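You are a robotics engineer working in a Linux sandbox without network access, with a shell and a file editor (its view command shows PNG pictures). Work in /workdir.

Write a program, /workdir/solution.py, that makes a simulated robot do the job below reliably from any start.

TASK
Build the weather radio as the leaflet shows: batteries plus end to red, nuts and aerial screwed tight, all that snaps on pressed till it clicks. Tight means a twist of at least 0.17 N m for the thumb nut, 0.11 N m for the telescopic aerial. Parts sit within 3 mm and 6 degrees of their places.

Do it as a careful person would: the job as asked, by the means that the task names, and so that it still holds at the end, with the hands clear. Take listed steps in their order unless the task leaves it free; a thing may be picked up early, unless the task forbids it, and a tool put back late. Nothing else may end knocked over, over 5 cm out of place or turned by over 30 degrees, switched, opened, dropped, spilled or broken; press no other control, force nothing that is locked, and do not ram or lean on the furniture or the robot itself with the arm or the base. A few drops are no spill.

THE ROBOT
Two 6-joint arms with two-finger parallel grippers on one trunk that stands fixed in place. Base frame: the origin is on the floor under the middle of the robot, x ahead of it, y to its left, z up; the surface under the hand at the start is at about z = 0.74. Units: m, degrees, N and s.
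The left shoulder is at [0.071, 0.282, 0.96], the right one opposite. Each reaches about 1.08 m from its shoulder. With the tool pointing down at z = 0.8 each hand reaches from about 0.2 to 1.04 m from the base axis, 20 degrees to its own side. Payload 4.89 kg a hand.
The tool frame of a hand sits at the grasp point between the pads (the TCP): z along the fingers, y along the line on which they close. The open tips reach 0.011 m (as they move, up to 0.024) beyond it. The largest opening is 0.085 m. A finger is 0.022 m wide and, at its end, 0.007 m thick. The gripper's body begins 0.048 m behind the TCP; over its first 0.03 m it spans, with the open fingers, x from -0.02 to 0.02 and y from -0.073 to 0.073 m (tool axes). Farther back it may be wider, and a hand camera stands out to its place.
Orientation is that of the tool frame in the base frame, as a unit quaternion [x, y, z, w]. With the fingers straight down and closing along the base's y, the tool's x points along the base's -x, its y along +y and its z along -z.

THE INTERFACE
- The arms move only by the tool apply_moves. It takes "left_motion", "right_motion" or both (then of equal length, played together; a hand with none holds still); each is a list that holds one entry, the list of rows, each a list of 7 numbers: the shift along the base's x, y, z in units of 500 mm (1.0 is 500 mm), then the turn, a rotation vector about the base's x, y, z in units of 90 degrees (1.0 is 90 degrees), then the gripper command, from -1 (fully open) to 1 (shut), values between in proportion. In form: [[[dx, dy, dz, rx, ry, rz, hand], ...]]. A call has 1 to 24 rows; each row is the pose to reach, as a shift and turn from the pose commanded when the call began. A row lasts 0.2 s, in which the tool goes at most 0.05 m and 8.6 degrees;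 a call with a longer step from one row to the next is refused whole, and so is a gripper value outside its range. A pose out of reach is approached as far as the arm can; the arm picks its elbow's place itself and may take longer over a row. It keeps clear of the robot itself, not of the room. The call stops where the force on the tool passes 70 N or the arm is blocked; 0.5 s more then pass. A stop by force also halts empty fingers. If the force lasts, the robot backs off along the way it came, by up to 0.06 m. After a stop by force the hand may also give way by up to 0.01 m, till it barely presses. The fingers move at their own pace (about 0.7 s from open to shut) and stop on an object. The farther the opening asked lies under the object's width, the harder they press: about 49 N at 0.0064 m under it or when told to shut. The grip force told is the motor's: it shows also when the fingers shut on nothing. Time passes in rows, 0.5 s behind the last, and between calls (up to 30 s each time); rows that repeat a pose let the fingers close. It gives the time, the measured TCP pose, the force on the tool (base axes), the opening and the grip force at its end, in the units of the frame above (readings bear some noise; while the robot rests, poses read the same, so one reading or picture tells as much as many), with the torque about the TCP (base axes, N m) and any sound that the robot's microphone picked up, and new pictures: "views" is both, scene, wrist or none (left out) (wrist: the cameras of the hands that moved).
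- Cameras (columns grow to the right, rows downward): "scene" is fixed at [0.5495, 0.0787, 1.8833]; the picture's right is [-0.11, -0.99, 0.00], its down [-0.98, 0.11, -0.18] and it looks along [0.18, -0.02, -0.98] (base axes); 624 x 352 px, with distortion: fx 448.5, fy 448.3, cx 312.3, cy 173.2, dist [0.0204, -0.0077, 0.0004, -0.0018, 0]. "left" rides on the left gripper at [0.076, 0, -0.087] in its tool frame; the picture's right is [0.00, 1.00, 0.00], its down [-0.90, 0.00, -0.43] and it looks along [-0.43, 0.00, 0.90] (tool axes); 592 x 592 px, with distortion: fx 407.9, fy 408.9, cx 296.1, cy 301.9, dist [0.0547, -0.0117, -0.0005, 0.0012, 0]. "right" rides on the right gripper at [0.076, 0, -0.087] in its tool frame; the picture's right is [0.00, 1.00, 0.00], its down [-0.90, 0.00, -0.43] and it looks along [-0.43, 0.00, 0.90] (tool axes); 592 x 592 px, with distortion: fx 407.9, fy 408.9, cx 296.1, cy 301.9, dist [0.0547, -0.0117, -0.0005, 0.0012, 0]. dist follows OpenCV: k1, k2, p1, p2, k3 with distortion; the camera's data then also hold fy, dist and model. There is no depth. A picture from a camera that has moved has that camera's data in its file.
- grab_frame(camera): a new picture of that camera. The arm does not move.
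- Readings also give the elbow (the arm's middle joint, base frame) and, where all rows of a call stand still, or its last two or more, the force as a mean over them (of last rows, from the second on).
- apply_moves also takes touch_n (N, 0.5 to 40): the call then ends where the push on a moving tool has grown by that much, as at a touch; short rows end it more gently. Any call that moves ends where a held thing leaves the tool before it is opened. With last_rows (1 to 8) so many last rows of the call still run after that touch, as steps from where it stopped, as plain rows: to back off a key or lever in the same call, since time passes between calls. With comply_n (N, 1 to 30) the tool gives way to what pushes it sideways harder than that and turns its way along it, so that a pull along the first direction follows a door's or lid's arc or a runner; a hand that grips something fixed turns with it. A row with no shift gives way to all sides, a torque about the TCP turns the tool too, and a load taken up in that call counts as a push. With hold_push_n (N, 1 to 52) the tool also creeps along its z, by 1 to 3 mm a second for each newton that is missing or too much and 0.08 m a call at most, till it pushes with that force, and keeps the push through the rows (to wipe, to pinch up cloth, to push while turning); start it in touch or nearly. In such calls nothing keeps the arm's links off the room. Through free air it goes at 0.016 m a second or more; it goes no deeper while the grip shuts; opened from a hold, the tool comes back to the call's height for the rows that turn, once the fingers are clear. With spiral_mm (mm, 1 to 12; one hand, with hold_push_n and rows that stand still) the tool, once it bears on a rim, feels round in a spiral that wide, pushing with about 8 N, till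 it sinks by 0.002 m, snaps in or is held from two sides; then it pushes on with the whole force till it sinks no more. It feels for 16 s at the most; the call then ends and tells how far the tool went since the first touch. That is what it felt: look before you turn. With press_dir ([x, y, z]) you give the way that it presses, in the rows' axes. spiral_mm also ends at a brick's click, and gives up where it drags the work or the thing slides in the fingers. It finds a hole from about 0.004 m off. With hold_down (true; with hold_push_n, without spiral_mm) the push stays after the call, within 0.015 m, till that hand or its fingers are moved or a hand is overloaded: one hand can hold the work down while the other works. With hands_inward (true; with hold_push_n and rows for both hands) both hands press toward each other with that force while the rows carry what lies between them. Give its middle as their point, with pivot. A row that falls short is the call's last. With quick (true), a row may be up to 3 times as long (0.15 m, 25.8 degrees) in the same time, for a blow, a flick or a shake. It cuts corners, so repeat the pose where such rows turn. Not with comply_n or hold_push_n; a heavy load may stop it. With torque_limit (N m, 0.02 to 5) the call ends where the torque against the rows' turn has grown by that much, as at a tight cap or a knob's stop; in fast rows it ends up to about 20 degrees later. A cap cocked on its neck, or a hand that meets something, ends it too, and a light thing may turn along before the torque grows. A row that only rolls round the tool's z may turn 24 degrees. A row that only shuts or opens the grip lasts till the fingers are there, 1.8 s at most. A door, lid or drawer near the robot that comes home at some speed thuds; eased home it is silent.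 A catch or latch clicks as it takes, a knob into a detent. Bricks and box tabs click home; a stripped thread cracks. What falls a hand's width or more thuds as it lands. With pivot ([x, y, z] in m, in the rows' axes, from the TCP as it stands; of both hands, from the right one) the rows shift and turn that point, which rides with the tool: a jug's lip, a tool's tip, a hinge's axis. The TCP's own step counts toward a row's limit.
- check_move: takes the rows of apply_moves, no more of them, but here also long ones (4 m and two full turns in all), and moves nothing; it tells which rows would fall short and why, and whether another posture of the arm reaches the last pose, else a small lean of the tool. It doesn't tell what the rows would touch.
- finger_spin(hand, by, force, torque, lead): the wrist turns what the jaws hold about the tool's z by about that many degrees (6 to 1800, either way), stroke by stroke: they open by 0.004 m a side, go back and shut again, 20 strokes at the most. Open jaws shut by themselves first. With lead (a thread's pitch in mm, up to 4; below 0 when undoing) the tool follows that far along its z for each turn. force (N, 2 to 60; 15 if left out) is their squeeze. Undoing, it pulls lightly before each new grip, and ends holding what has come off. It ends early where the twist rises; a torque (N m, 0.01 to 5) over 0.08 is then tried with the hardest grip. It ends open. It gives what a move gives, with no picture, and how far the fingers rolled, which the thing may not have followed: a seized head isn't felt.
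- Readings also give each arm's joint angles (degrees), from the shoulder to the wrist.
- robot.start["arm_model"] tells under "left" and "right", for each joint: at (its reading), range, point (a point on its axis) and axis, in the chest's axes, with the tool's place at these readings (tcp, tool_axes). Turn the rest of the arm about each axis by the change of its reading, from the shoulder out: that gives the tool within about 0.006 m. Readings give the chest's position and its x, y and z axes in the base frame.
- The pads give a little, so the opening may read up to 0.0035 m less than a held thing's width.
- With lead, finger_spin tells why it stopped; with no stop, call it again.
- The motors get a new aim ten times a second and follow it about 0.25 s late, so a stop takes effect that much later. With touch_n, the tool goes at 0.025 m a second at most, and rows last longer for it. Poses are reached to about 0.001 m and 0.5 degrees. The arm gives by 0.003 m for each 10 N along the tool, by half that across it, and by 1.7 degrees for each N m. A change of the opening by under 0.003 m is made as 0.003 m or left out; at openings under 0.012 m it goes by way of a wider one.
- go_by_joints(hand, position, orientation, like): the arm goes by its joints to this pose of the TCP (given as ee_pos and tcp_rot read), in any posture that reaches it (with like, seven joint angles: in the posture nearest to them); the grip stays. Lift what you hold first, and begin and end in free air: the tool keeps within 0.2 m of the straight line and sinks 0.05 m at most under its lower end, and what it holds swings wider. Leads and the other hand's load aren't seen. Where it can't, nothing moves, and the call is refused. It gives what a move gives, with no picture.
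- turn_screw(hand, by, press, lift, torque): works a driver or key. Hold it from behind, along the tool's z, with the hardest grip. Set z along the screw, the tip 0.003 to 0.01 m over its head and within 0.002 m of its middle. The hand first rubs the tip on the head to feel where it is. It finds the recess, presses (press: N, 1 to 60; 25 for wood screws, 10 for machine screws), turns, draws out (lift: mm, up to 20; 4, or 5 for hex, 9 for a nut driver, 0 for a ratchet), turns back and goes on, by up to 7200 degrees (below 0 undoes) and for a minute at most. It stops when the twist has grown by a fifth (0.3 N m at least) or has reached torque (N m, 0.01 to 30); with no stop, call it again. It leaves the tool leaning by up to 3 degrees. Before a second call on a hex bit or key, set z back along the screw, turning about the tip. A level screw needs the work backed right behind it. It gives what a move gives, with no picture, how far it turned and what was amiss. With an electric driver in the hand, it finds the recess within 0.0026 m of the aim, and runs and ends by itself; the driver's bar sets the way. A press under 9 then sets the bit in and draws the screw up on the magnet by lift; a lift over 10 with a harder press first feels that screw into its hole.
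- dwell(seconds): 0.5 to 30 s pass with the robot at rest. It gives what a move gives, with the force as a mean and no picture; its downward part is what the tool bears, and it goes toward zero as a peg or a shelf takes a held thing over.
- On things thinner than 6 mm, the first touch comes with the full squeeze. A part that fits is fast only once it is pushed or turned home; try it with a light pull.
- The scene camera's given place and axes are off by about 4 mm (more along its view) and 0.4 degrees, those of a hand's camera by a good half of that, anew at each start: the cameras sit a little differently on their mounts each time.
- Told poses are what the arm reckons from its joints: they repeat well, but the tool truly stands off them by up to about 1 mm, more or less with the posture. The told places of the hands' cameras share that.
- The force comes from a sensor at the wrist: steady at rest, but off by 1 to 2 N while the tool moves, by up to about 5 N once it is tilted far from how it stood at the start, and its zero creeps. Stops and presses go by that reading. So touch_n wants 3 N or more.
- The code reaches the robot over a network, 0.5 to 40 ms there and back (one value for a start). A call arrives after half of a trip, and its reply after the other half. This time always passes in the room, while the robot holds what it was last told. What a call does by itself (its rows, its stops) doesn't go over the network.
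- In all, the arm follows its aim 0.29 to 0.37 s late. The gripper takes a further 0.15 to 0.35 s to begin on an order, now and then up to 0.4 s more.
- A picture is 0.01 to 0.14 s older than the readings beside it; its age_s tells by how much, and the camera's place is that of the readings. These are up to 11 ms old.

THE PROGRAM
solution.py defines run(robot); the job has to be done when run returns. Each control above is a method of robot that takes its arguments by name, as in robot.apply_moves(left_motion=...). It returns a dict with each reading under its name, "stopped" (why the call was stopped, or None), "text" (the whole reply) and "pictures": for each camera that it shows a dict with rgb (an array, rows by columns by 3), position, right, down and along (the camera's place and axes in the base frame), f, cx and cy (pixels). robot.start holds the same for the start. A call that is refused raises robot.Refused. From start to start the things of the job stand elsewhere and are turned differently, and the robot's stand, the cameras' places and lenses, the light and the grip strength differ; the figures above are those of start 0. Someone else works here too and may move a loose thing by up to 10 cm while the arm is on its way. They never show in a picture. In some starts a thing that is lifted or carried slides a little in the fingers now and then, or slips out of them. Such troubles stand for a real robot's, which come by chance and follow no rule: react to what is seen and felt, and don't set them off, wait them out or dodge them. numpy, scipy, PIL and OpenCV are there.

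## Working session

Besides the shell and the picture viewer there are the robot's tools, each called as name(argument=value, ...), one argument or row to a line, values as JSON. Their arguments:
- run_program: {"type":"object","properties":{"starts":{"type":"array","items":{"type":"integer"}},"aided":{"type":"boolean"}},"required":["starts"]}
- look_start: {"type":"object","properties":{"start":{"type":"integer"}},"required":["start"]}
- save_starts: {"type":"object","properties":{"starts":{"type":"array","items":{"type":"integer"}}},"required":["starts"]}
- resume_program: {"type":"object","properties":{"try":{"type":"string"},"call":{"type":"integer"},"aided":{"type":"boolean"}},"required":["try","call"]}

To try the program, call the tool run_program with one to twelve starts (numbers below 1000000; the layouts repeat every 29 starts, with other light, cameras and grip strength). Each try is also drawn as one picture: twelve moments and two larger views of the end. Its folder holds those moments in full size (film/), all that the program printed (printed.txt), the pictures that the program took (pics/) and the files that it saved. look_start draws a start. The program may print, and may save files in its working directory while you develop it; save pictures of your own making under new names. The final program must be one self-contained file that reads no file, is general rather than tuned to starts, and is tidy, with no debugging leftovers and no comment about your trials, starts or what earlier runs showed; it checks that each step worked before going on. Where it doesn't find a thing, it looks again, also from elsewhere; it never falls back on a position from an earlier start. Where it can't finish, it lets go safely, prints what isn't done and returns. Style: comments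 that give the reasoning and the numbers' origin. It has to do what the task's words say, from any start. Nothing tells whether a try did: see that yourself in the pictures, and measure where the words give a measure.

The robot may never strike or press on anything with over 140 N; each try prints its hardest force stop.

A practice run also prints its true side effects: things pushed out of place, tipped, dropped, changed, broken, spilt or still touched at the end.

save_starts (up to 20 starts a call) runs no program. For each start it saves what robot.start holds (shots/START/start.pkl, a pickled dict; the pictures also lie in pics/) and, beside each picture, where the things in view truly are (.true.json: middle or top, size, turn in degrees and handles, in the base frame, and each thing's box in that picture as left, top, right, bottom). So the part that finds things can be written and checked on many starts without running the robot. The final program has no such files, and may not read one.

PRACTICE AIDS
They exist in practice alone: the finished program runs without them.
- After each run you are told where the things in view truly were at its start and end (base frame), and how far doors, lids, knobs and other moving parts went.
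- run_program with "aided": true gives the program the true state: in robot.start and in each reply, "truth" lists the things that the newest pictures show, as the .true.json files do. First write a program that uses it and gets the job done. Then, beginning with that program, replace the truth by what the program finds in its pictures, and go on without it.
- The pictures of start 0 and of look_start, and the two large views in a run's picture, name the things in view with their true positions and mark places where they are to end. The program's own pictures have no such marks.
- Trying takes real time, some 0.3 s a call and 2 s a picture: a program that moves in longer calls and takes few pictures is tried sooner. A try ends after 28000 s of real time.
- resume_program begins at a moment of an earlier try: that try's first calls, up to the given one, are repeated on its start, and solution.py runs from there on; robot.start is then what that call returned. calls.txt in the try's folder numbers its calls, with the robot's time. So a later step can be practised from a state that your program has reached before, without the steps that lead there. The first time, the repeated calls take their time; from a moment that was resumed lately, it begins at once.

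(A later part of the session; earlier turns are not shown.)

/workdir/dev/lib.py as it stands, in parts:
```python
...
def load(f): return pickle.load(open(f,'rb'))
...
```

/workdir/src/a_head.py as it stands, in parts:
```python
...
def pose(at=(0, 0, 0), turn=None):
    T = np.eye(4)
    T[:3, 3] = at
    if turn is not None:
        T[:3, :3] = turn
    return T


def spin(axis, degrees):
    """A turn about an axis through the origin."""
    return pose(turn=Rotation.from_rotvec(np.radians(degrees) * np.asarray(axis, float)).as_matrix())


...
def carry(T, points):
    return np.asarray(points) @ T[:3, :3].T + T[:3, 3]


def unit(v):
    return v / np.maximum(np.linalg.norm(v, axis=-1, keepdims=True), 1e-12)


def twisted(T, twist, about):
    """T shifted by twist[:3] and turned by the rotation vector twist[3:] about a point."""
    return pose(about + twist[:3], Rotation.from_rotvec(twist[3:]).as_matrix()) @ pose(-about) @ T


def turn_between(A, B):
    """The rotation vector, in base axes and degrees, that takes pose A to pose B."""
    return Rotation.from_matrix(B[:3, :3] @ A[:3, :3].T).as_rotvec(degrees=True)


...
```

```bash
cd /workdir/src; cat > e_arm.py <<'E'

# ---------------------------------------------------------------------------------------------
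# The arms
# ---------------------------------------------------------------------------------------------

# Link lengths and offsets, read off robot.start["arm_model"].
UPPER_ARM, FOREARM, WRIST_ASIDE, WRIST_AHEAD, WRIST_TO_TCP = 0.425, 0.392, 0.134, 0.1, 0.242
FULL_OPENING = 0.085
FINGERS_DOWN = spin(Y, 180)


def tool_turn(heading=0.0, lean=0.0, roll=0.0):
    """Fingers down, swung by lean towards the heading, and rolled about their own axis (degrees)."""
    return spin(Z, heading) @ spin(Y, -lean) @ FINGERS_DOWN @ spin(Z, roll)


def tip_reach(opening):
    """How far the tips lie beyond the TCP: they swing on 57 mm links, from 11 mm open to 24 mm shut."""
    return np.sqrt(0.0572 ** 2 - (opening / 2 - 0.0049) ** 2) - 0.0325


def hand_spheres(opening):
    """The hand as rows (x, y, z, radius) in the tool frame, from its pictures by the other hand."""
    y, tip = opening / 2 / MM, tip_reach(opening) / MM
    finger = [(x, y + 3.5, tip - up, 3.5) for x in (-7.5, -2.5, 2.5, 7.5) for up in np.arange(3.5, 38, 5)]
    finger += [(x, y + 7, tip - up, 6) for x in (-2.5, 2.5) for up in (11, 17, 23, 29, 35)]
    finger += [(x, y + out, tip - up, 10) for x in (-6, 6) for out, up in ((9, 47), (24, 52))]
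    finger += [(x, (y + 24) * (1 - s) + (52 + y / 3) * s, (tip - 52) * (1 - s) - (70 + y / 3) * s, 13)
               for x in (-8, 8) for s in (0.33, 0.66, 1)]
    body = [(0, side, -70, 22) for side in (-22, 0, 22)] + [(0, 0, -up, 43) for up in (125, 165, 205)]
    body += [(80, 0, -103, 26), (52, 0, -118, 12), (-42, 0, -97, 22), (-42, 0, -114, 22)]    # camera, plug
    return np.array(finger + [(x, -y, z, r) for x, y, z, r in finger] + body) * MM


def finger_shape(opening):
    """What of its own hand a camera sees, in the tool frame."""
    y, tip = opening / 2 / MM, tip_reach(opening) / MM
    return [solid for s in (-1, 1) for solid in (
        box(0, s * (y + 3.5), tip - 38, tip, 22, 7, 'black'),
        box(0, s * (y + 7), tip - 40, tip - 5, 15, 12, 'black'),
        box(0, s * (y + 16), tip - 58, tip - 37, 30, 34, 'black'),
        box(0, s * (y / 2 + 34), -90, tip - 50, 40, 56, 'black'))] + [box(0, 0, -100, -49, 32, 80, 'black')]


class Mishap(Exception):
    """A step didn't go as planned; look again and try anew."""


class Arm:
    def __init__(self, robot, side):
        self.robot, self.side, self.out = robot, side, 1 if side == 'left' else -1
        self.base = np.add(robot.start['chest position'], robot.start['arm_model'][side]['point'][0])
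        self.mount_error = np.eye(4)
        self.top_colour = None
        self.asked = FULL_OPENING
        self.read(robot.start)

    def read(self, reply):
        side = self.side
        self.T = pose(reply[side + '_ee_pos'], Rotation.from_quat(reply[side + '_tcp_rot']).as_matrix())
        self.force, self.opening = np.array(reply[side + '_force']), reply[side + '_grip_width']
        self.stopped, self.text = reply['stopped'], reply['text']

    def solve(self, T):
        """Joint angles (rad) for tool poses with the elbow up, and the reach to spare (< 0: can't)."""
        x, y, z = T[..., :3, 0], T[..., :3, 1], T[..., :3, 2]
        wrist = T[..., :3, 3] - WRIST_TO_TCP * z - self.base
        heading = np.arctan2(wrist[..., 1], wrist[..., 0]) + self.out * np.arcsin(
            np.minimum(WRIST_ASIDE / np.hypot(wrist[..., 0], wrist[..., 1]), 1))
        ahead = np.stack([np.cos(heading), np.sin(heading), 0 * heading], -1)
        hinge = np.cross(Z, ahead)
        link = unit(np.cross(z, hinge))
        u, v = ((wrist - WRIST_AHEAD * link) * ahead).sum(-1), (wrist - WRIST_AHEAD * link)[..., 2]
        elbow = np.arccos(np.clip((u * u + v * v - UPPER_ARM ** 2 - FOREARM ** 2) / (2 * UPPER_ARM * FOREARM), -1, 1))
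        shoulder = np.arctan2(u, v) - np.arctan2(FOREARM * np.sin(elbow), UPPER_ARM + FOREARM * np.cos(elbow))
        pitch = np.arctan2(link[..., 2], (link * ahead).sum(-1))
        aside = np.arcsin(np.clip((z * hinge).sum(-1), -1, 1))
        roll = np.arctan2(-(y * link).sum(-1), -(x * link).sum(-1))
        # The roll joint ends at 175 degrees, and the wrist is singular when the tool points along the hinges.
        allowed = (np.abs(roll) < np.radians(170)) & (np.abs(aside) < np.radians(65)) & (np.abs(pitch) < 1.6)
        spare = np.where(allowed, UPPER_ARM + FOREARM - np.hypot(u, v), -1.0)
        return np.stack([heading, shoulder, elbow, pitch, aside, roll], -1), spare

    def reaches(self, T, spare=0.003):
        return self.solve(T)[1] > spare

    def posture(self, joints):
        """The tool's pose at these joint angles, and the forearm and wrist as spheres."""
        heading, shoulder, elbow, pitch, aside, roll = joints
        ahead = np.array([np.cos(heading), np.sin(heading), 0])
        hinge = np.array([-ahead[1], ahead[0], 0])
        along = np.sin(shoulder + elbow) * ahead + np.cos(shoulder + elbow) * Z
        end = self.base + UPPER_ARM * (np.sin(shoulder) * ahead + np.cos(shoulder) * Z) + FOREARM * along
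        bend = end - self.out * WRIST_ASIDE * hinge
        link, down = np.cos(pitch) * ahead + np.sin(pitch) * Z, np.sin(pitch) * ahead - np.cos(pitch) * Z
        z = np.sin(aside) * hinge + np.cos(aside) * down
        across = np.cos(aside) * hinge - np.sin(aside) * down
        x, y = -link * np.cos(roll) + across * np.sin(roll), -link * -np.sin(roll) + across * np.cos(roll)
        x, y = -link * np.cos(roll) - across * np.sin(roll) * -1, across * np.cos(roll) - link * np.sin(roll) * 1
        x = np.cross(y, z)
        wrist = bend + WRIST_AHEAD * link
        centres = [end - s * along for s in (0, 0.08, 0.16, 0.24)] + [(end + bend) / 2, bend, bend - 0.03 * link, wrist]
        return pose(wrist + WRIST_TO_TCP * z, np.c_[x, y, z]), np.c_[centres, np.full(len(centres), 0.062)]

    def spheres(self, T, opening):
        hand = hand_spheres(opening)
        return np.r_[np.c_[carry(T, hand[:, :3]), hand[:, 3]], self.posture(self.solve(T)[0])[1]]

    def sweep(self, A, B):
        """Tool poses on the straight way in joint space from A to B, within the limits of a row."""
        a, b = self.solve(A)[0], self.solve(B)[0]
        rows = max(1, int(np.abs(b - a).max() / 0.3))
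        while True:
            way = [self.posture(a + (b - a) * s)[0] for s in np.linspace(0, 1, rows + 1)]
            over = max(max(np.linalg.norm(Q[:3, 3] - P[:3, 3]) / 0.045, np.linalg.norm(turn_between(P, Q)) / 8)
                       for P, Q in zip(way, way[1:]))
            if over <= 1:
                return way[1:-1] + [B]
            rows = int(rows * over) + 1

    @staticmethod
    def line(A, B, step=0.04):
        """Tool poses on the straight line from A to B."""
        shift, turn = B[:3, 3] - A[:3, 3], turn_between(A, B)
        rows = int(max(np.linalg.norm(shift) / step, np.linalg.norm(turn) / 8)) + 1
        return [twisted(A, np.r_[shift, np.radians(turn)] * k / rows, A[:3, 3]) for k in range(1, rows + 1)]

    def follow(self, way, **options):
        """Runs through the poses, 24 rows a call; True unless it was stopped."""
        grip = float(np.clip(1 - 2 * self.asked / FULL_OPENING, -1, 1))
        for first in range(0, len(way), 24):
            rows = [[*map(float, (T[:3, 3] - self.T[:3, 3]) / 0.5), *map(float, turn_between(self.T, T) / 90), grip]
                    for T in way[first:first + 24]]
            self.read(self.robot.apply_moves(**{self.side + '_motion': [rows]}, **options))
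            if self.stopped:
                return False
        return True

    def move(self, T, step=0.04, **options):
        return self.follow(self.line(self.T, T, step), **options)

    def set_fingers(self, opening):
        self.asked = min(opening, FULL_OPENING)
        self.follow([self.T])

E
python3 - <<'E'
s=open('e_arm.py').read()
a=s.index("        x, y = -link * np.cos(roll) + across"); b=s.index("        wrist = bend + WRIST_AHEAD * link")
s=s[:a]+"        x, y = -np.cos(roll) * link - np.sin(roll) * across, np.cos(roll) * across - np.sin(roll) * link\n"+s[b:]
open('e_arm.py','w').write(s)
E
cd ../dev; cat > t6.py <<'E'
from lib import *
class R: start=load('../shots/0/start.pkl')
for side in ('left','right'):
    a=Arm(R,side)
    for T in [a.T,pose([.7,.1,.8])@tool_turn(40,30,20),pose([.7,-.1,.8])@tool_turn(-20,40,150)]:
        q,sp=a.solve(T); print(np.round(np.degrees(q)),sp,np.abs(a.posture(q)[0]-T).max())
print([tip_reach(w) for w in (0,.01,.03,.085)])
CAM=pose([.0755,0,-.087],np.c_[[0,1,0],[-.9026,0,-.4305],[-.4305,0,.9026]])
for side,ys in (('left',(.36,.12)),('right',(-.12,-.4))):
    a=Arm(R,side)
    for x,turn in ((.68,tool_turn(0,-20,0)),(.9,tool_turn(0,20,a.out*180))):
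        for y in ys:
            for hd in (0,):
                T=turn.copy(); T[:3,3]=[x,y,1.11]-T[:3,:3]@CAM[:3,3]; print(side,x,y,np.round(T[:3,3],2),np.round(np.degrees(a.solve(T)[0])),a.solve(T)[1])
E
python3 t6.py
```

```text
[ 4. 14. 95.  0. -0. -5.] 0.26283733493944517 3.3306690738754696e-16
[-25.  44.  92.  14.  27.  41.] 0.2502146906676469 3.3306690738754696e-16
[ -32.   52.   88.   39.    8. -141.] 0.22681366192974184 1.1102230246251565e-16
[ 8. 10. 95. -0. -0. -8.] 0.2646032368759842 1.1102230246251565e-16
[ 28.  50.  85.  29.   6. -10.] 0.21323668590629752 1.6653345369377348e-16
[ 25.  45. 101.  31. -27. 173.] -1.0 2.220446049250313e-16
[np.float64(0.02448973591797035), np.float64(0.024699912587345794), np.float64(0.02380124332552524), np.float64(0.010605452091353829)]
left 0.68 0.36 [0.72 0.36 1.  ] [  6.  36.  60. -20.   2.  -5.] 0.10818346726167682
left 0.68 0.12 [0.72 0.12 1.  ] [-12.  46.  43. -20.  -4.  12.] 0.057026198691852326
left 0.9 0.36 [0.86 0.36 1.  ] [  6.  34.  73.  20.  -2. 174.] -1.0
left 0.9 0.12 [0.86 0.12 1.  ] [ -13.   42.   59.   20.    4. -168.] 0.10597409003998437
right 0.68 -0.12 [ 0.72 -0.12  1.  ] [ 12.  46.  43. -20.   4. -12.] 0.057026198691852326
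right 0.68 -0.4 [ 0.72 -0.4   1.  ] [ -9.  36.  60. -20.  -3.   8.] 0.11031104785130752
right 0.9 -0.12 [ 0.86 -0.12  1.  ] [ 13.  42.  59.  20.  -4. 168.] 0.10597409003998437
right 0.9 -0.4 [ 0.86 -0.4   1.  ] [  -9.   34.   74.   20.    3. -171.] -1.0
```

```bash
cd /workdir; ls; ls src dev runs; wc -l src/*.py; cat src/a_head.py src/b_shape.py
```

```text
dev
pics
runs
shots
solution.py
src
start0
dev:
G0.pkl
M0.pkl
M1.pkl
ba.py
base.py
crop.py
e1.py
geo.py
lib.py
m.png
m1.png
mont.py
mos.py
ortho.py
shapes0.py
side.py
stats.py
t1.py
t2.py
t3.py
t4.py
t5.py
t6.py
v.py

runs:
002_start1
004_start0
005_start0
006_start0
007_start0

src:
a_head.py
b_shape.py
c_view.py
e_arm.py
   58 src/a_head.py
  105 src/b_shape.py
  138 src/c_view.py
  143 src/e_arm.py
  444 total
"""Builds the weather radio of the leaflet with two arms and their hand cameras."""
import itertools

import cv2
import numpy as np
from scipy.spatial.transform import Rotation

MM = 0.001
TABLE = 0.74                                  # height of the work top, from the robot's description
X, Y, Z = np.eye(3)


# ---------------------------------------------------------------------------------------------
# Poses: 4 x 4 matrices, metres
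# ---------------------------------------------------------------------------------------------

def pose(at=(0, 0, 0), turn=None):
    T = np.eye(4)
    T[:3, 3] = at
    if turn is not None:
        T[:3, :3] = turn
    return T


def spin(axis, degrees):
    """A turn about an axis through the origin."""
    return pose(turn=Rotation.from_rotvec(np.radians(degrees) * np.asarray(axis, float)).as_matrix())


def inverse(T):
    return pose(-T[:3, :3].T @ T[:3, 3], T[:3, :3].T)


def carry(T, points):
    return np.asarray(points) @ T[:3, :3].T + T[:3, 3]


def unit(v):
    return v / np.maximum(np.linalg.norm(v, axis=-1, keepdims=True), 1e-12)


def twisted(T, twist, about):
    """T shifted by twist[:3] and turned by the rotation vector twist[3:] about a point."""
    return pose(about + twist[:3], Rotation.from_rotvec(twist[3:]).as_matrix()) @ pose(-about) @ T


def turn_between(A, B):
    """The rotation vector, in base axes and degrees, that takes pose A to pose B."""
    return Rotation.from_matrix(B[:3, :3] @ A[:3, :3].T).as_rotvec(degrees=True)


def angle(a, b):
    return np.degrees(np.arccos(np.clip(unit(a) @ unit(b), -1, 1)))


def raised(T, height):
    return pose(height * Z) @ T


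# ---------------------------------------------------------------------------------------------
# Shapes: unions of boxes and upright cylinders, given in mm
# ---------------------------------------------------------------------------------------------

# Colours as the cameras show them, per channel relative to the work top beside them.
COLOURS = {
    'top': (1.0, 1.0, 1.0), 'orange': (1.0, 0.45, 0.25), 'black': (0.25, 0.28, 0.32),
    'red': (0.95, 0.2, 0.2), 'steel': (0.85, 0.88, 0.95), 'white': (1.2, 1.25, 1.4),
    'cream': (1.15, 1.17, 1.18), 'hole': (0.5, 0.5, 0.5), 'green': (0.2, 0.55, 0.35),
    'blue': (0.3, 0.55, 1.0), 'teal': (0.35, 0.8, 1.0), 'brass': (0.8, 0.62, 0.15),
    'yellow': (1.15, 0.95, 0.2), 'copper': (0.95, 0.5, 0.15), 'purple': (0.45, 0.3, 0.85),
    'wood': (1.1, 0.9, 0.65), 'grey': (0.95, 1.0, 1.15), 'grille': (0.8, 0.8, 0.8),
}
TINT = {name: i for i, name in enumerate(COLOURS)}
PALETTE = np.array(list(COLOURS.values()))


def box(x, y, z0, z1, length, width, colour):
    return x, y, (z0 + z1) / 2, length / 2, width / 2, (z1 - z0) / 2, -1, TINT[colour]


def disc(x, y, z0, z1, radius, colour, bore=0):
    return x, y, (z0 + z1) / 2, radius, radius, (z1 - z0) / 2, bore, TINT[colour]


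class Shape:
    def __init__(self, *solids, spacing=1.5):
        table = np.array(solids, float)
        self.centre, self.half = table[:, :3] * MM, table[:, 3:6] * MM
        self.round, self.bore = table[:, 6] >= 0, np.maximum(table[:, 6], 0) * MM
        self.tint = table[:, 7].astype(int)
        self.low, self.high = (self.centre - self.half).min(0), (self.centre + self.half).max(0)
        self.middle, self.radius = (self.low + self.high) / 2, np.linalg.norm(self.high - self.low) / 2
        self.spacing = spacing * MM
        self._sample_edges()

    def _steps(self, half):
        n = int(2 * half / self.spacing)
        return (np.arange(n) + 0.5) / max(n, 1) * 2 - 1

    def _sample_edges(self):
        """Edge samples as rows (solid, offset in half sizes, direction), and those on cylinder flanks."""
        rims, flanks = [], []
        for i, half in enumerate(self.half):
            if self.round[i]:
                for size in {1.0, self.bore[i] / half[0]} - {0.0}:
                    a = np.pi * self._steps(np.pi * half[0] * size)
                    rims += [(i, size * c, size * s, end, -s, c, 0)
                             for c, s in zip(np.cos(a), np.sin(a)) for end in (-1, 1)]
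                flanks += [(i, side, t) for side in (-1, 1) for t in self._steps(half[2])]
            else:
                for k, a, b in itertools.product(range(3), (-1, 1), (-1, 1)):
                    rims += [(i, *np.roll((t, a, b), k), *np.eye(3)[k]) for t in self._steps(half[k])]
        self.rims, self.flanks = np.array(rims).reshape(-1, 7), np.array(flanks).reshape(-1, 3)

    def edges(self, eye):
        """Points, directions and solids of all that can show as an edge from the eye (own frame)."""
        i, j = self.rims[:, 0].astype(int), self.flanks[:, 0].astype(int)
        towards = (eye - self.centre[j]) * (1, 1, 0)
        near = np.minimum(self.half[j, :1] / np.maximum(np.linalg.norm(towards, axis=1, keepdims=True), 1e-9), 1)
        towards = unit(towards)
        grazing = near * towards + np.sqrt(1 - near ** 2) * np.cross(Z, towards) * self.flanks[:, 1:2]
        grazing[:, 2] = self.flanks[:, 2]
        solid = np.r_[i, j]
        return (self.centre[solid] + self.half[solid] * np.r_[self.rims[:, 1:4], grazing],
                np.r_[self.rims[:, 4:], np.tile(Z, (len(j), 1))], solid)

    def cast(self, eye, rays):
        """For unit rays from the eye (own frame): distance to the first solid (inf if none), and which."""
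        depth, first = np.full(len(rays), np.inf), np.zeros(len(rays), int)
        to_middle = self.middle - eye
        close = np.flatnonzero(to_middle @ to_middle - (rays @ to_middle) ** 2 < self.radius ** 2)
        if not len(close):
            return depth, first
        d = rays[close].astype(np.float32)
        d[d == 0] = 1e-9
        o, half = (eye - self.centre).astype(np.float32), self.half.astype(np.float32)
        enter, leave = np.float32(0), np.float32(np.inf)
        for k in range(3):
            mid, span = -o[:, k] / d[:, k:k + 1], half[:, k] / np.abs(d[:, k:k + 1])
            enter, leave = np.maximum(enter, mid - span), np.minimum(leave, mid + span)
        c = self.round
        flat = (d[:, :2] ** 2).sum(1, keepdims=True)
        mid = -(d[:, :2] @ o[c, :2].T) / flat
        miss = (d[:, :1] * o[c, 1] - d[:, 1:2] * o[c, 0]) ** 2 / flat
        outer, inner = (np.sqrt(np.maximum(r ** 2 - miss, 0) / flat) for r in (half[c, 0], self.bore[c]))
        t = np.maximum(enter[:, c], mid - outer)
        enter[:, c] = np.where(np.abs(t - mid) < inner, mid + inner, t)
        leave[:, c] = np.minimum(leave[:, c], mid + outer)
        enter[enter >= leave] = np.inf
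        depth[close], first[close] = enter.min(1), enter.argmin(1)
        return depth, first

    def distance(self, points):
        """Distance of points (own frame) from the shape; negative inside."""
        q = np.abs(points[:, None] - self.centre)
        across = np.hypot(q[:, self.round, 0], q[:, self.round, 1])
        q -= self.half
        ring = self.bore[self.round] > 0
        q[:, self.round, 0] = np.maximum(across - self.half[self.round, 0],
                                         np.where(ring, self.bore[self.round] - across, -1))
        q[:, self.round, 1] = -1
        return (np.linalg.norm(np.maximum(q, 0), axis=2) + np.minimum(q.max(2), 0)).min(1)
```

```bash
cd /workdir; cat src/c_view.py src/e_arm.py
```

```text
# ---------------------------------------------------------------------------------------------
# Pictures, and fitting shapes to their edges
# ---------------------------------------------------------------------------------------------

# Edges are sought in brightness and two colour differences. Brightness counts less, as shadows change it.
CONTRAST = np.array([[0.2, 0.2, 0.2], [1.0, -1.0, 0.0], [0.4, 0.4, -0.8]])


class View:
    """An undistorted picture with its camera's pose; its colours are relative to the work top's."""

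    def __init__(self, picture):
        self.K = np.array([[picture['f'], 0, picture['cx']], [0, picture['fy'], picture['cy']], [0, 0, 1]])
        rows, columns = picture['rgb'].shape[:2]
        u, v = cv2.initUndistortRectifyMap(self.K, np.asarray(picture['dist'], float), None, self.K,
                                           (columns, rows), cv2.CV_32F)
        self.rgb = cv2.remap(np.float32(picture['rgb']), u, v, cv2.INTER_LINEAR, borderMode=cv2.BORDER_REPLICATE)
        self.hidden = (u < 0) | (v < 0) | (u > columns - 1) | (v > rows - 1)
        axes = Rotation.from_matrix(np.c_[picture['right'], picture['down'], picture['along']])
        self.told = self.T = pose(picture['position'], axes.as_matrix())

    def balance(self, top_colour):
        self.colour = cv2.GaussianBlur(self.rgb, (0, 0), 0.7) / np.float32(top_colour)

    @property
    def eye(self):
        return self.T[:3, 3]

    def project(self, points):
        p = (np.asarray(points) - self.eye) @ self.T[:3, :3] @ self.K.T
        return p[..., :2] / np.maximum(p[..., 2:], 1e-3)

    def rays(self, pixels):
        return unit(np.c_[pixels, np.ones(len(pixels))] @ np.linalg.inv(self.K).T @ self.T[:3, :3].T)

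    def on_level(self, pixels, z):
        rays = self.rays(np.reshape(pixels, (-1, 2)))
        return self.eye + rays * (z - self.eye[2]) / np.minimum(rays[:, 2:], -1e-3)

    def shows(self, pixels):
        rows, columns = self.hidden.shape
        u, v = np.moveaxis(np.round(np.clip(pixels, -1, 9999)).astype(int), -1, 0)
        inside = (u > 3) & (v > 3) & (u < columns - 4) & (v < rows - 4)
        return inside & ~self.hidden[v * inside, u * inside]

    def sample(self, pixels):
        grid = np.float32(pixels).reshape(len(pixels), -1, 2)
        return cv2.remap(self.colour, grid, None, cv2.INTER_LINEAR,
                         borderMode=cv2.BORDER_REPLICATE).reshape(*pixels.shape[:-1], 3)


def cast(bodies, eye, rays):
    """What rays meet first among bodies, (shape, pose) each: distance, body (-1: none) and colour."""
    depth, body = np.full(len(rays), np.inf), np.full(len(rays), -1)
    tint = np.full(len(rays), TINT['top'])
    for i, (shape, T) in enumerate(bodies):
        d, solid = shape.cast(carry(inverse(T), eye), rays @ T[:3, :3])
        nearer = d < depth
        depth[nearer], body[nearer], tint[nearer] = d[nearer], i, shape.tint[solid[nearer]]
    return depth, body, tint


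class Outline:
    """The edges of a shape that a view should show: those with another colour on either side."""

    def __init__(self, view, shape, T, others=(), most=500):
        self.view = view
        points, along, solid = shape.edges(carry(inverse(T), view.eye))
        bodies = [(shape, T), *others]
        index = np.flatnonzero(view.shows(view.project(carry(T, points))))
        index = index[::len(index) // (8 * most) + 1]
        offset = carry(T, points[index]) - view.eye
        index = index[cast(bodies, view.eye, unit(offset))[0] > np.linalg.norm(offset, axis=1) - 0.4 * MM]
        pixel = view.project(carry(T, points[index]))
        normal = unit(view.project(carry(T, points[index] + 1e-4 * along[index])) - pixel)[:, ::-1] * (1, -1)
        ahead, behind = (cast(bodies, view.eye, view.rays(pixel + side * normal))[2] for side in (1.2, -1.2))
        own = shape.tint[solid[index]]
        keep = np.flatnonzero((ahead != behind) & ((ahead == own) | (behind == own)))
        keep = keep[np.linspace(0, len(keep) - 1, min(len(keep), most)).astype(int)]
        self.index, self.points, self.normal = index[keep], points[index[keep]], normal[keep]
        self.step = (PALETTE[ahead[keep]] - PALETTE[behind[keep]]) @ CONTRAST.T

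    def match(self, T, reach):
        """Seeks each edge up to reach pixels aside: offsets in pixels and weights (0: not found)."""
        if not len(self.points):
            return np.zeros(0), np.zeros(0)
        s = np.arange(-reach - 2.0, reach + 3)
        line = self.view.project(carry(T, self.points))[:, None] + s[:, None] * self.normal[:, None]
        colour = self.view.sample(line) @ CONTRAST.T
        change = colour[:, 2:] - colour[:, :-2]
        rise = (change * unit(self.step)[:, None]).sum(2)
        # A change of another hue than expected is some other edge, and a nearer edge is the likelier one.
        likeness = np.maximum(rise, 0) / (np.linalg.norm(change, axis=2) + 1e-6)
        peak = (rise[:, 1:-1] >= rise[:, :-2]) & (rise[:, 1:-1] >= rise[:, 2:])
        merit = (rise * likeness ** 2)[:, 1:-1] * peak * (1 - 0.5 * (s[2:-2] / reach) ** 2)
        n, k = np.arange(len(line)), merit.argmax(1)
        a, b, c = rise[n, k], rise[n, k + 1], rise[n, k + 2]
        offset = s[k + 2] + np.clip(0.5 * (a - c) / np.minimum(a - 2 * b + c, -1e-6), -0.5, 0.5)
        # A blurred edge makes about a third of its step within the 2 pixels compared.
        strength = merit[n, k] / (0.25 * np.linalg.norm(self.step, axis=1))
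        weight = np.clip(strength, 0, 1) * np.clip(merit[n, k] / 0.05, 0, 1)
        return offset, weight * (strength > 0.25) * self.view.shows(line[:, [0, -1]]).all(1)

    def slopes(self, T, about):
        """How far each edge moves along its normal, in pixels, per twist of the shape about a point."""
        view, points = self.view, carry(T, self.points)
        depth = (points - view.eye) @ view.T[:3, 2]
        n = self.normal * np.diag(view.K)[:2]
        across = -(self.normal * (view.project(points) - view.K[:2, 2])).sum(1)
        g = np.c_[n, across] / depth[:, None] @ view.T[:3, :3].T
        return np.c_[g, np.cross(points - about, g)]


def robust(offset, weight, reach):
    """Cauchy weights whose scale shrinks with the search."""
    return weight / (1 + (offset / max(0.7, reach / 3)) ** 2)


def fit(views, shape, T, leeway, others=(), reaches=(12, 8, 5, 3, 3), most=500):
    """Moves a shape till its edges lie on those of the views. leeway: how far it is expected to be off,
    as a shift (m) and a turn (rad) in base axes. Returns the pose and the share of edges found."""
    stiffness = 1 / np.square(leeway)
    moved, share = np.zeros(6), 0.0
    for reach in reaches:
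        outlines = [Outline(view, shape, T, others, most) for view in views]
        if sum(len(o.points) for o in outlines) < 12:
            return T, 0.0
        for _ in range(2):
            about = carry(T, shape.middle)
            offset, weight = map(np.concatenate, zip(*(o.match(T, reach) for o in outlines)))
            J = np.vstack([o.slopes(T, about) for o in outlines])
            w = robust(offset, weight, reach) / 10          # neighbouring samples err alike, some ten in a row
            twist = np.linalg.solve(J.T @ (J * w[:, None]) + np.diag(stiffness), J.T @ (w * offset) - stiffness * moved)
            T, moved = twisted(T, twist, about), moved + twist
            share = np.mean((weight > 0) * np.exp(-0.5 * ((offset - J @ twist) / 1.5) ** 2))
    return T, share


# ---------------------------------------------------------------------------------------------
# The arms
# ---------------------------------------------------------------------------------------------

# Link lengths and offsets, read off robot.start["arm_model"].
UPPER_ARM, FOREARM, WRIST_ASIDE, WRIST_AHEAD, WRIST_TO_TCP = 0.425, 0.392, 0.134, 0.1, 0.242
FULL_OPENING = 0.085
FINGERS_DOWN = spin(Y, 180)


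def tool_turn(heading=0.0, lean=0.0, roll=0.0):
    """Fingers down, swung by lean towards the heading, and rolled about their own axis (degrees)."""
    return spin(Z, heading) @ spin(Y, -lean) @ FINGERS_DOWN @ spin(Z, roll)


def tip_reach(opening):
    """How far the tips lie beyond the TCP: they swing on 57 mm links, from 11 mm open to 24 mm shut."""
    return np.sqrt(0.0572 ** 2 - (opening / 2 - 0.0049) ** 2) - 0.0325


def hand_spheres(opening):
    """The hand as rows (x, y, z, radius) in the tool frame, from its pictures by the other hand."""
    y, tip = opening / 2 / MM, tip_reach(opening) / MM
    finger = [(x, y + 3.5, tip - up, 3.5) for x in (-7.5, -2.5, 2.5, 7.5) for up in np.arange(3.5, 38, 5)]
    finger += [(x, y + 7, tip - up, 6) for x in (-2.5, 2.5) for up in (11, 17, 23, 29, 35)]
    finger += [(x, y + out, tip - up, 10) for x in (-6, 6) for out, up in ((9, 47), (24, 52))]
    finger += [(x, (y + 24) * (1 - s) + (52 + y / 3) * s, (tip - 52) * (1 - s) - (70 + y / 3) * s, 13)
               for x in (-8, 8) for s in (0.33, 0.66, 1)]
    body = [(0, side, -70, 22) for side in (-22, 0, 22)] + [(0, 0, -up, 43) for up in (125, 165, 205)]
    body += [(80, 0, -103, 26), (52, 0, -118, 12), (-42, 0, -97, 22), (-42, 0, -114, 22)]    # camera, plug
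    return np.array(finger + [(x, -y, z, r) for x, y, z, r in finger] + body) * MM


def finger_shape(opening):
    """What of its own hand a camera sees, in the tool frame."""
    y, tip = opening / 2 / MM, tip_reach(opening) / MM
    return [solid for s in (-1, 1) for solid in (
        box(0, s * (y + 3.5), tip - 38, tip, 22, 7, 'black'),
        box(0, s * (y + 7), tip - 40, tip - 5, 15, 12, 'black'),
        box(0, s * (y + 16), tip - 58, tip - 37, 30, 34, 'black'),
        box(0, s * (y / 2 + 34), -90, tip - 50, 40, 56, 'black'))] + [box(0, 0, -100, -49, 32, 80, 'black')]


class Mishap(Exception):
    """A step didn't go as planned; look again and try anew."""


class Arm:
    def __init__(self, robot, side):
        self.robot, self.side, self.out = robot, side, 1 if side == 'left' else -1
        self.base = np.add(robot.start['chest position'], robot.start['arm_model'][side]['point'][0])
        self.mount_error = np.eye(4)
        self.top_colour = None
        self.asked = FULL_OPENING
        self.read(robot.start)

    def read(self, reply):
        side = self.side
        self.T = pose(reply[side + '_ee_pos'], Rotation.from_quat(reply[side + '_tcp_rot']).as_matrix())
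        self.force, self.opening = np.array(reply[side + '_force']), reply[side + '_grip_width']
        self.stopped, self.text = reply['stopped'], reply['text']

    def solve(self, T):
        """Joint angles (rad) for tool poses with the elbow up, and the reach to spare (< 0: can't)."""
        x, y, z = T[..., :3, 0], T[..., :3, 1], T[..., :3, 2]
        wrist = T[..., :3, 3] - WRIST_TO_TCP * z - self.base
        heading = np.arctan2(wrist[..., 1], wrist[..., 0]) + self.out * np.arcsin(
            np.minimum(WRIST_ASIDE / np.hypot(wrist[..., 0], wrist[..., 1]), 1))
        ahead = np.stack([np.cos(heading), np.sin(heading), 0 * heading], -1)
        hinge = np.cross(Z, ahead)
        link = unit(np.cross(z, hinge))
        u, v = ((wrist - WRIST_AHEAD * link) * ahead).sum(-1), (wrist - WRIST_AHEAD * link)[..., 2]
        elbow = np.arccos(np.clip((u * u + v * v - UPPER_ARM ** 2 - FOREARM ** 2) / (2 * UPPER_ARM * FOREARM), -1, 1))
        shoulder = np.arctan2(u, v) - np.arctan2(FOREARM * np.sin(elbow), UPPER_ARM + FOREARM * np.cos(elbow))
        pitch = np.arctan2(link[..., 2], (link * ahead).sum(-1))
        aside = np.arcsin(np.clip((z * hinge).sum(-1), -1, 1))
        roll = np.arctan2(-(y * link).sum(-1), -(x * link).sum(-1))
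        # The roll joint ends at 175 degrees, and the wrist is singular when the tool points along the hinges.
        allowed = (np.abs(roll) < np.radians(170)) & (np.abs(aside) < np.radians(65)) & (np.abs(pitch) < 1.6)
        spare = np.where(allowed, UPPER_ARM + FOREARM - np.hypot(u, v), -1.0)
        return np.stack([heading, shoulder, elbow, pitch, aside, roll], -1), spare

    def reaches(self, T, spare=0.003):
        return self.solve(T)[1] > spare

    def posture(self, joints):
        """The tool's pose at these joint angles, and the forearm and wrist as spheres."""
        heading, shoulder, elbow, pitch, aside, roll = joints
        ahead = np.array([np.cos(heading), np.sin(heading), 0])
        hinge = np.array([-ahead[1], ahead[0], 0])
        along = np.sin(shoulder + elbow) * ahead + np.cos(shoulder + elbow) * Z
        end = self.base + UPPER_ARM * (np.sin(shoulder) * ahead + np.cos(shoulder) * Z) + FOREARM * along
        bend = end - self.out * WRIST_ASIDE * hinge
        link, down = np.cos(pitch) * ahead + np.sin(pitch) * Z, np.sin(pitch) * ahead - np.cos(pitch) * Z
        z = np.sin(aside) * hinge + np.cos(aside) * down
        across = np.cos(aside) * hinge - np.sin(aside) * down
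        x, y = -np.cos(roll) * link - np.sin(roll) * across, np.cos(roll) * across - np.sin(roll) * link
        wrist = bend + WRIST_AHEAD * link
        centres = [end - s * along for s in (0, 0.08, 0.16, 0.24)] + [(end + bend) / 2, bend, bend - 0.03 * link, wrist]
        return pose(wrist + WRIST_TO_TCP * z, np.c_[x, y, z]), np.c_[centres, np.full(len(centres), 0.062)]

    def spheres(self, T, opening):
        hand = hand_spheres(opening)
        return np.r_[np.c_[carry(T, hand[:, :3]), hand[:, 3]], self.posture(self.solve(T)[0])[1]]

    def sweep(self, A, B):
        """Tool poses on the straight way in joint space from A to B, within the limits of a row."""
        a, b = self.solve(A)[0], self.solve(B)[0]
        rows = max(1, int(np.abs(b - a).max() / 0.3))
        while True:
            way = [self.posture(a + (b - a) * s)[0] for s in np.linspace(0, 1, rows + 1)]
            over = max(max(np.linalg.norm(Q[:3, 3] - P[:3, 3]) / 0.045, np.linalg.norm(turn_between(P, Q)) / 8)
                       for P, Q in zip(way, way[1:]))
            if over <= 1:
                return way[1:-1] + [B]
            rows = int(rows * over) + 1

    @staticmethod
    def line(A, B, step=0.04):
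        """Tool poses on the straight line from A to B."""
        shift, turn = B[:3, 3] - A[:3, 3], turn_between(A, B)
        rows = int(max(np.linalg.norm(shift) / step, np.linalg.norm(turn) / 8)) + 1
        return [twisted(A, np.r_[shift, np.radians(turn)] * k / rows, A[:3, 3]) for k in range(1, rows + 1)]

    def follow(self, way, **options):
        """Runs through the poses, 24 rows a call; True unless it was stopped."""
        grip = float(np.clip(1 - 2 * self.asked / FULL_OPENING, -1, 1))
        for first in range(0, len(way), 24):
            rows = [[*map(float, (T[:3, 3] - self.T[:3, 3]) / 0.5), *map(float, turn_between(self.T, T) / 90), grip]
                    for T in way[first:first + 24]]
            self.read(self.robot.apply_moves(**{self.side + '_motion': [rows]}, **options))
            if self.stopped:
                return False
        return True

    def move(self, T, step=0.04, **options):
        return self.follow(self.line(self.T, T, step), **options)

    def set_fingers(self, opening):
        self.asked = min(opening, FULL_OPENING)
        self.follow([self.T])
```

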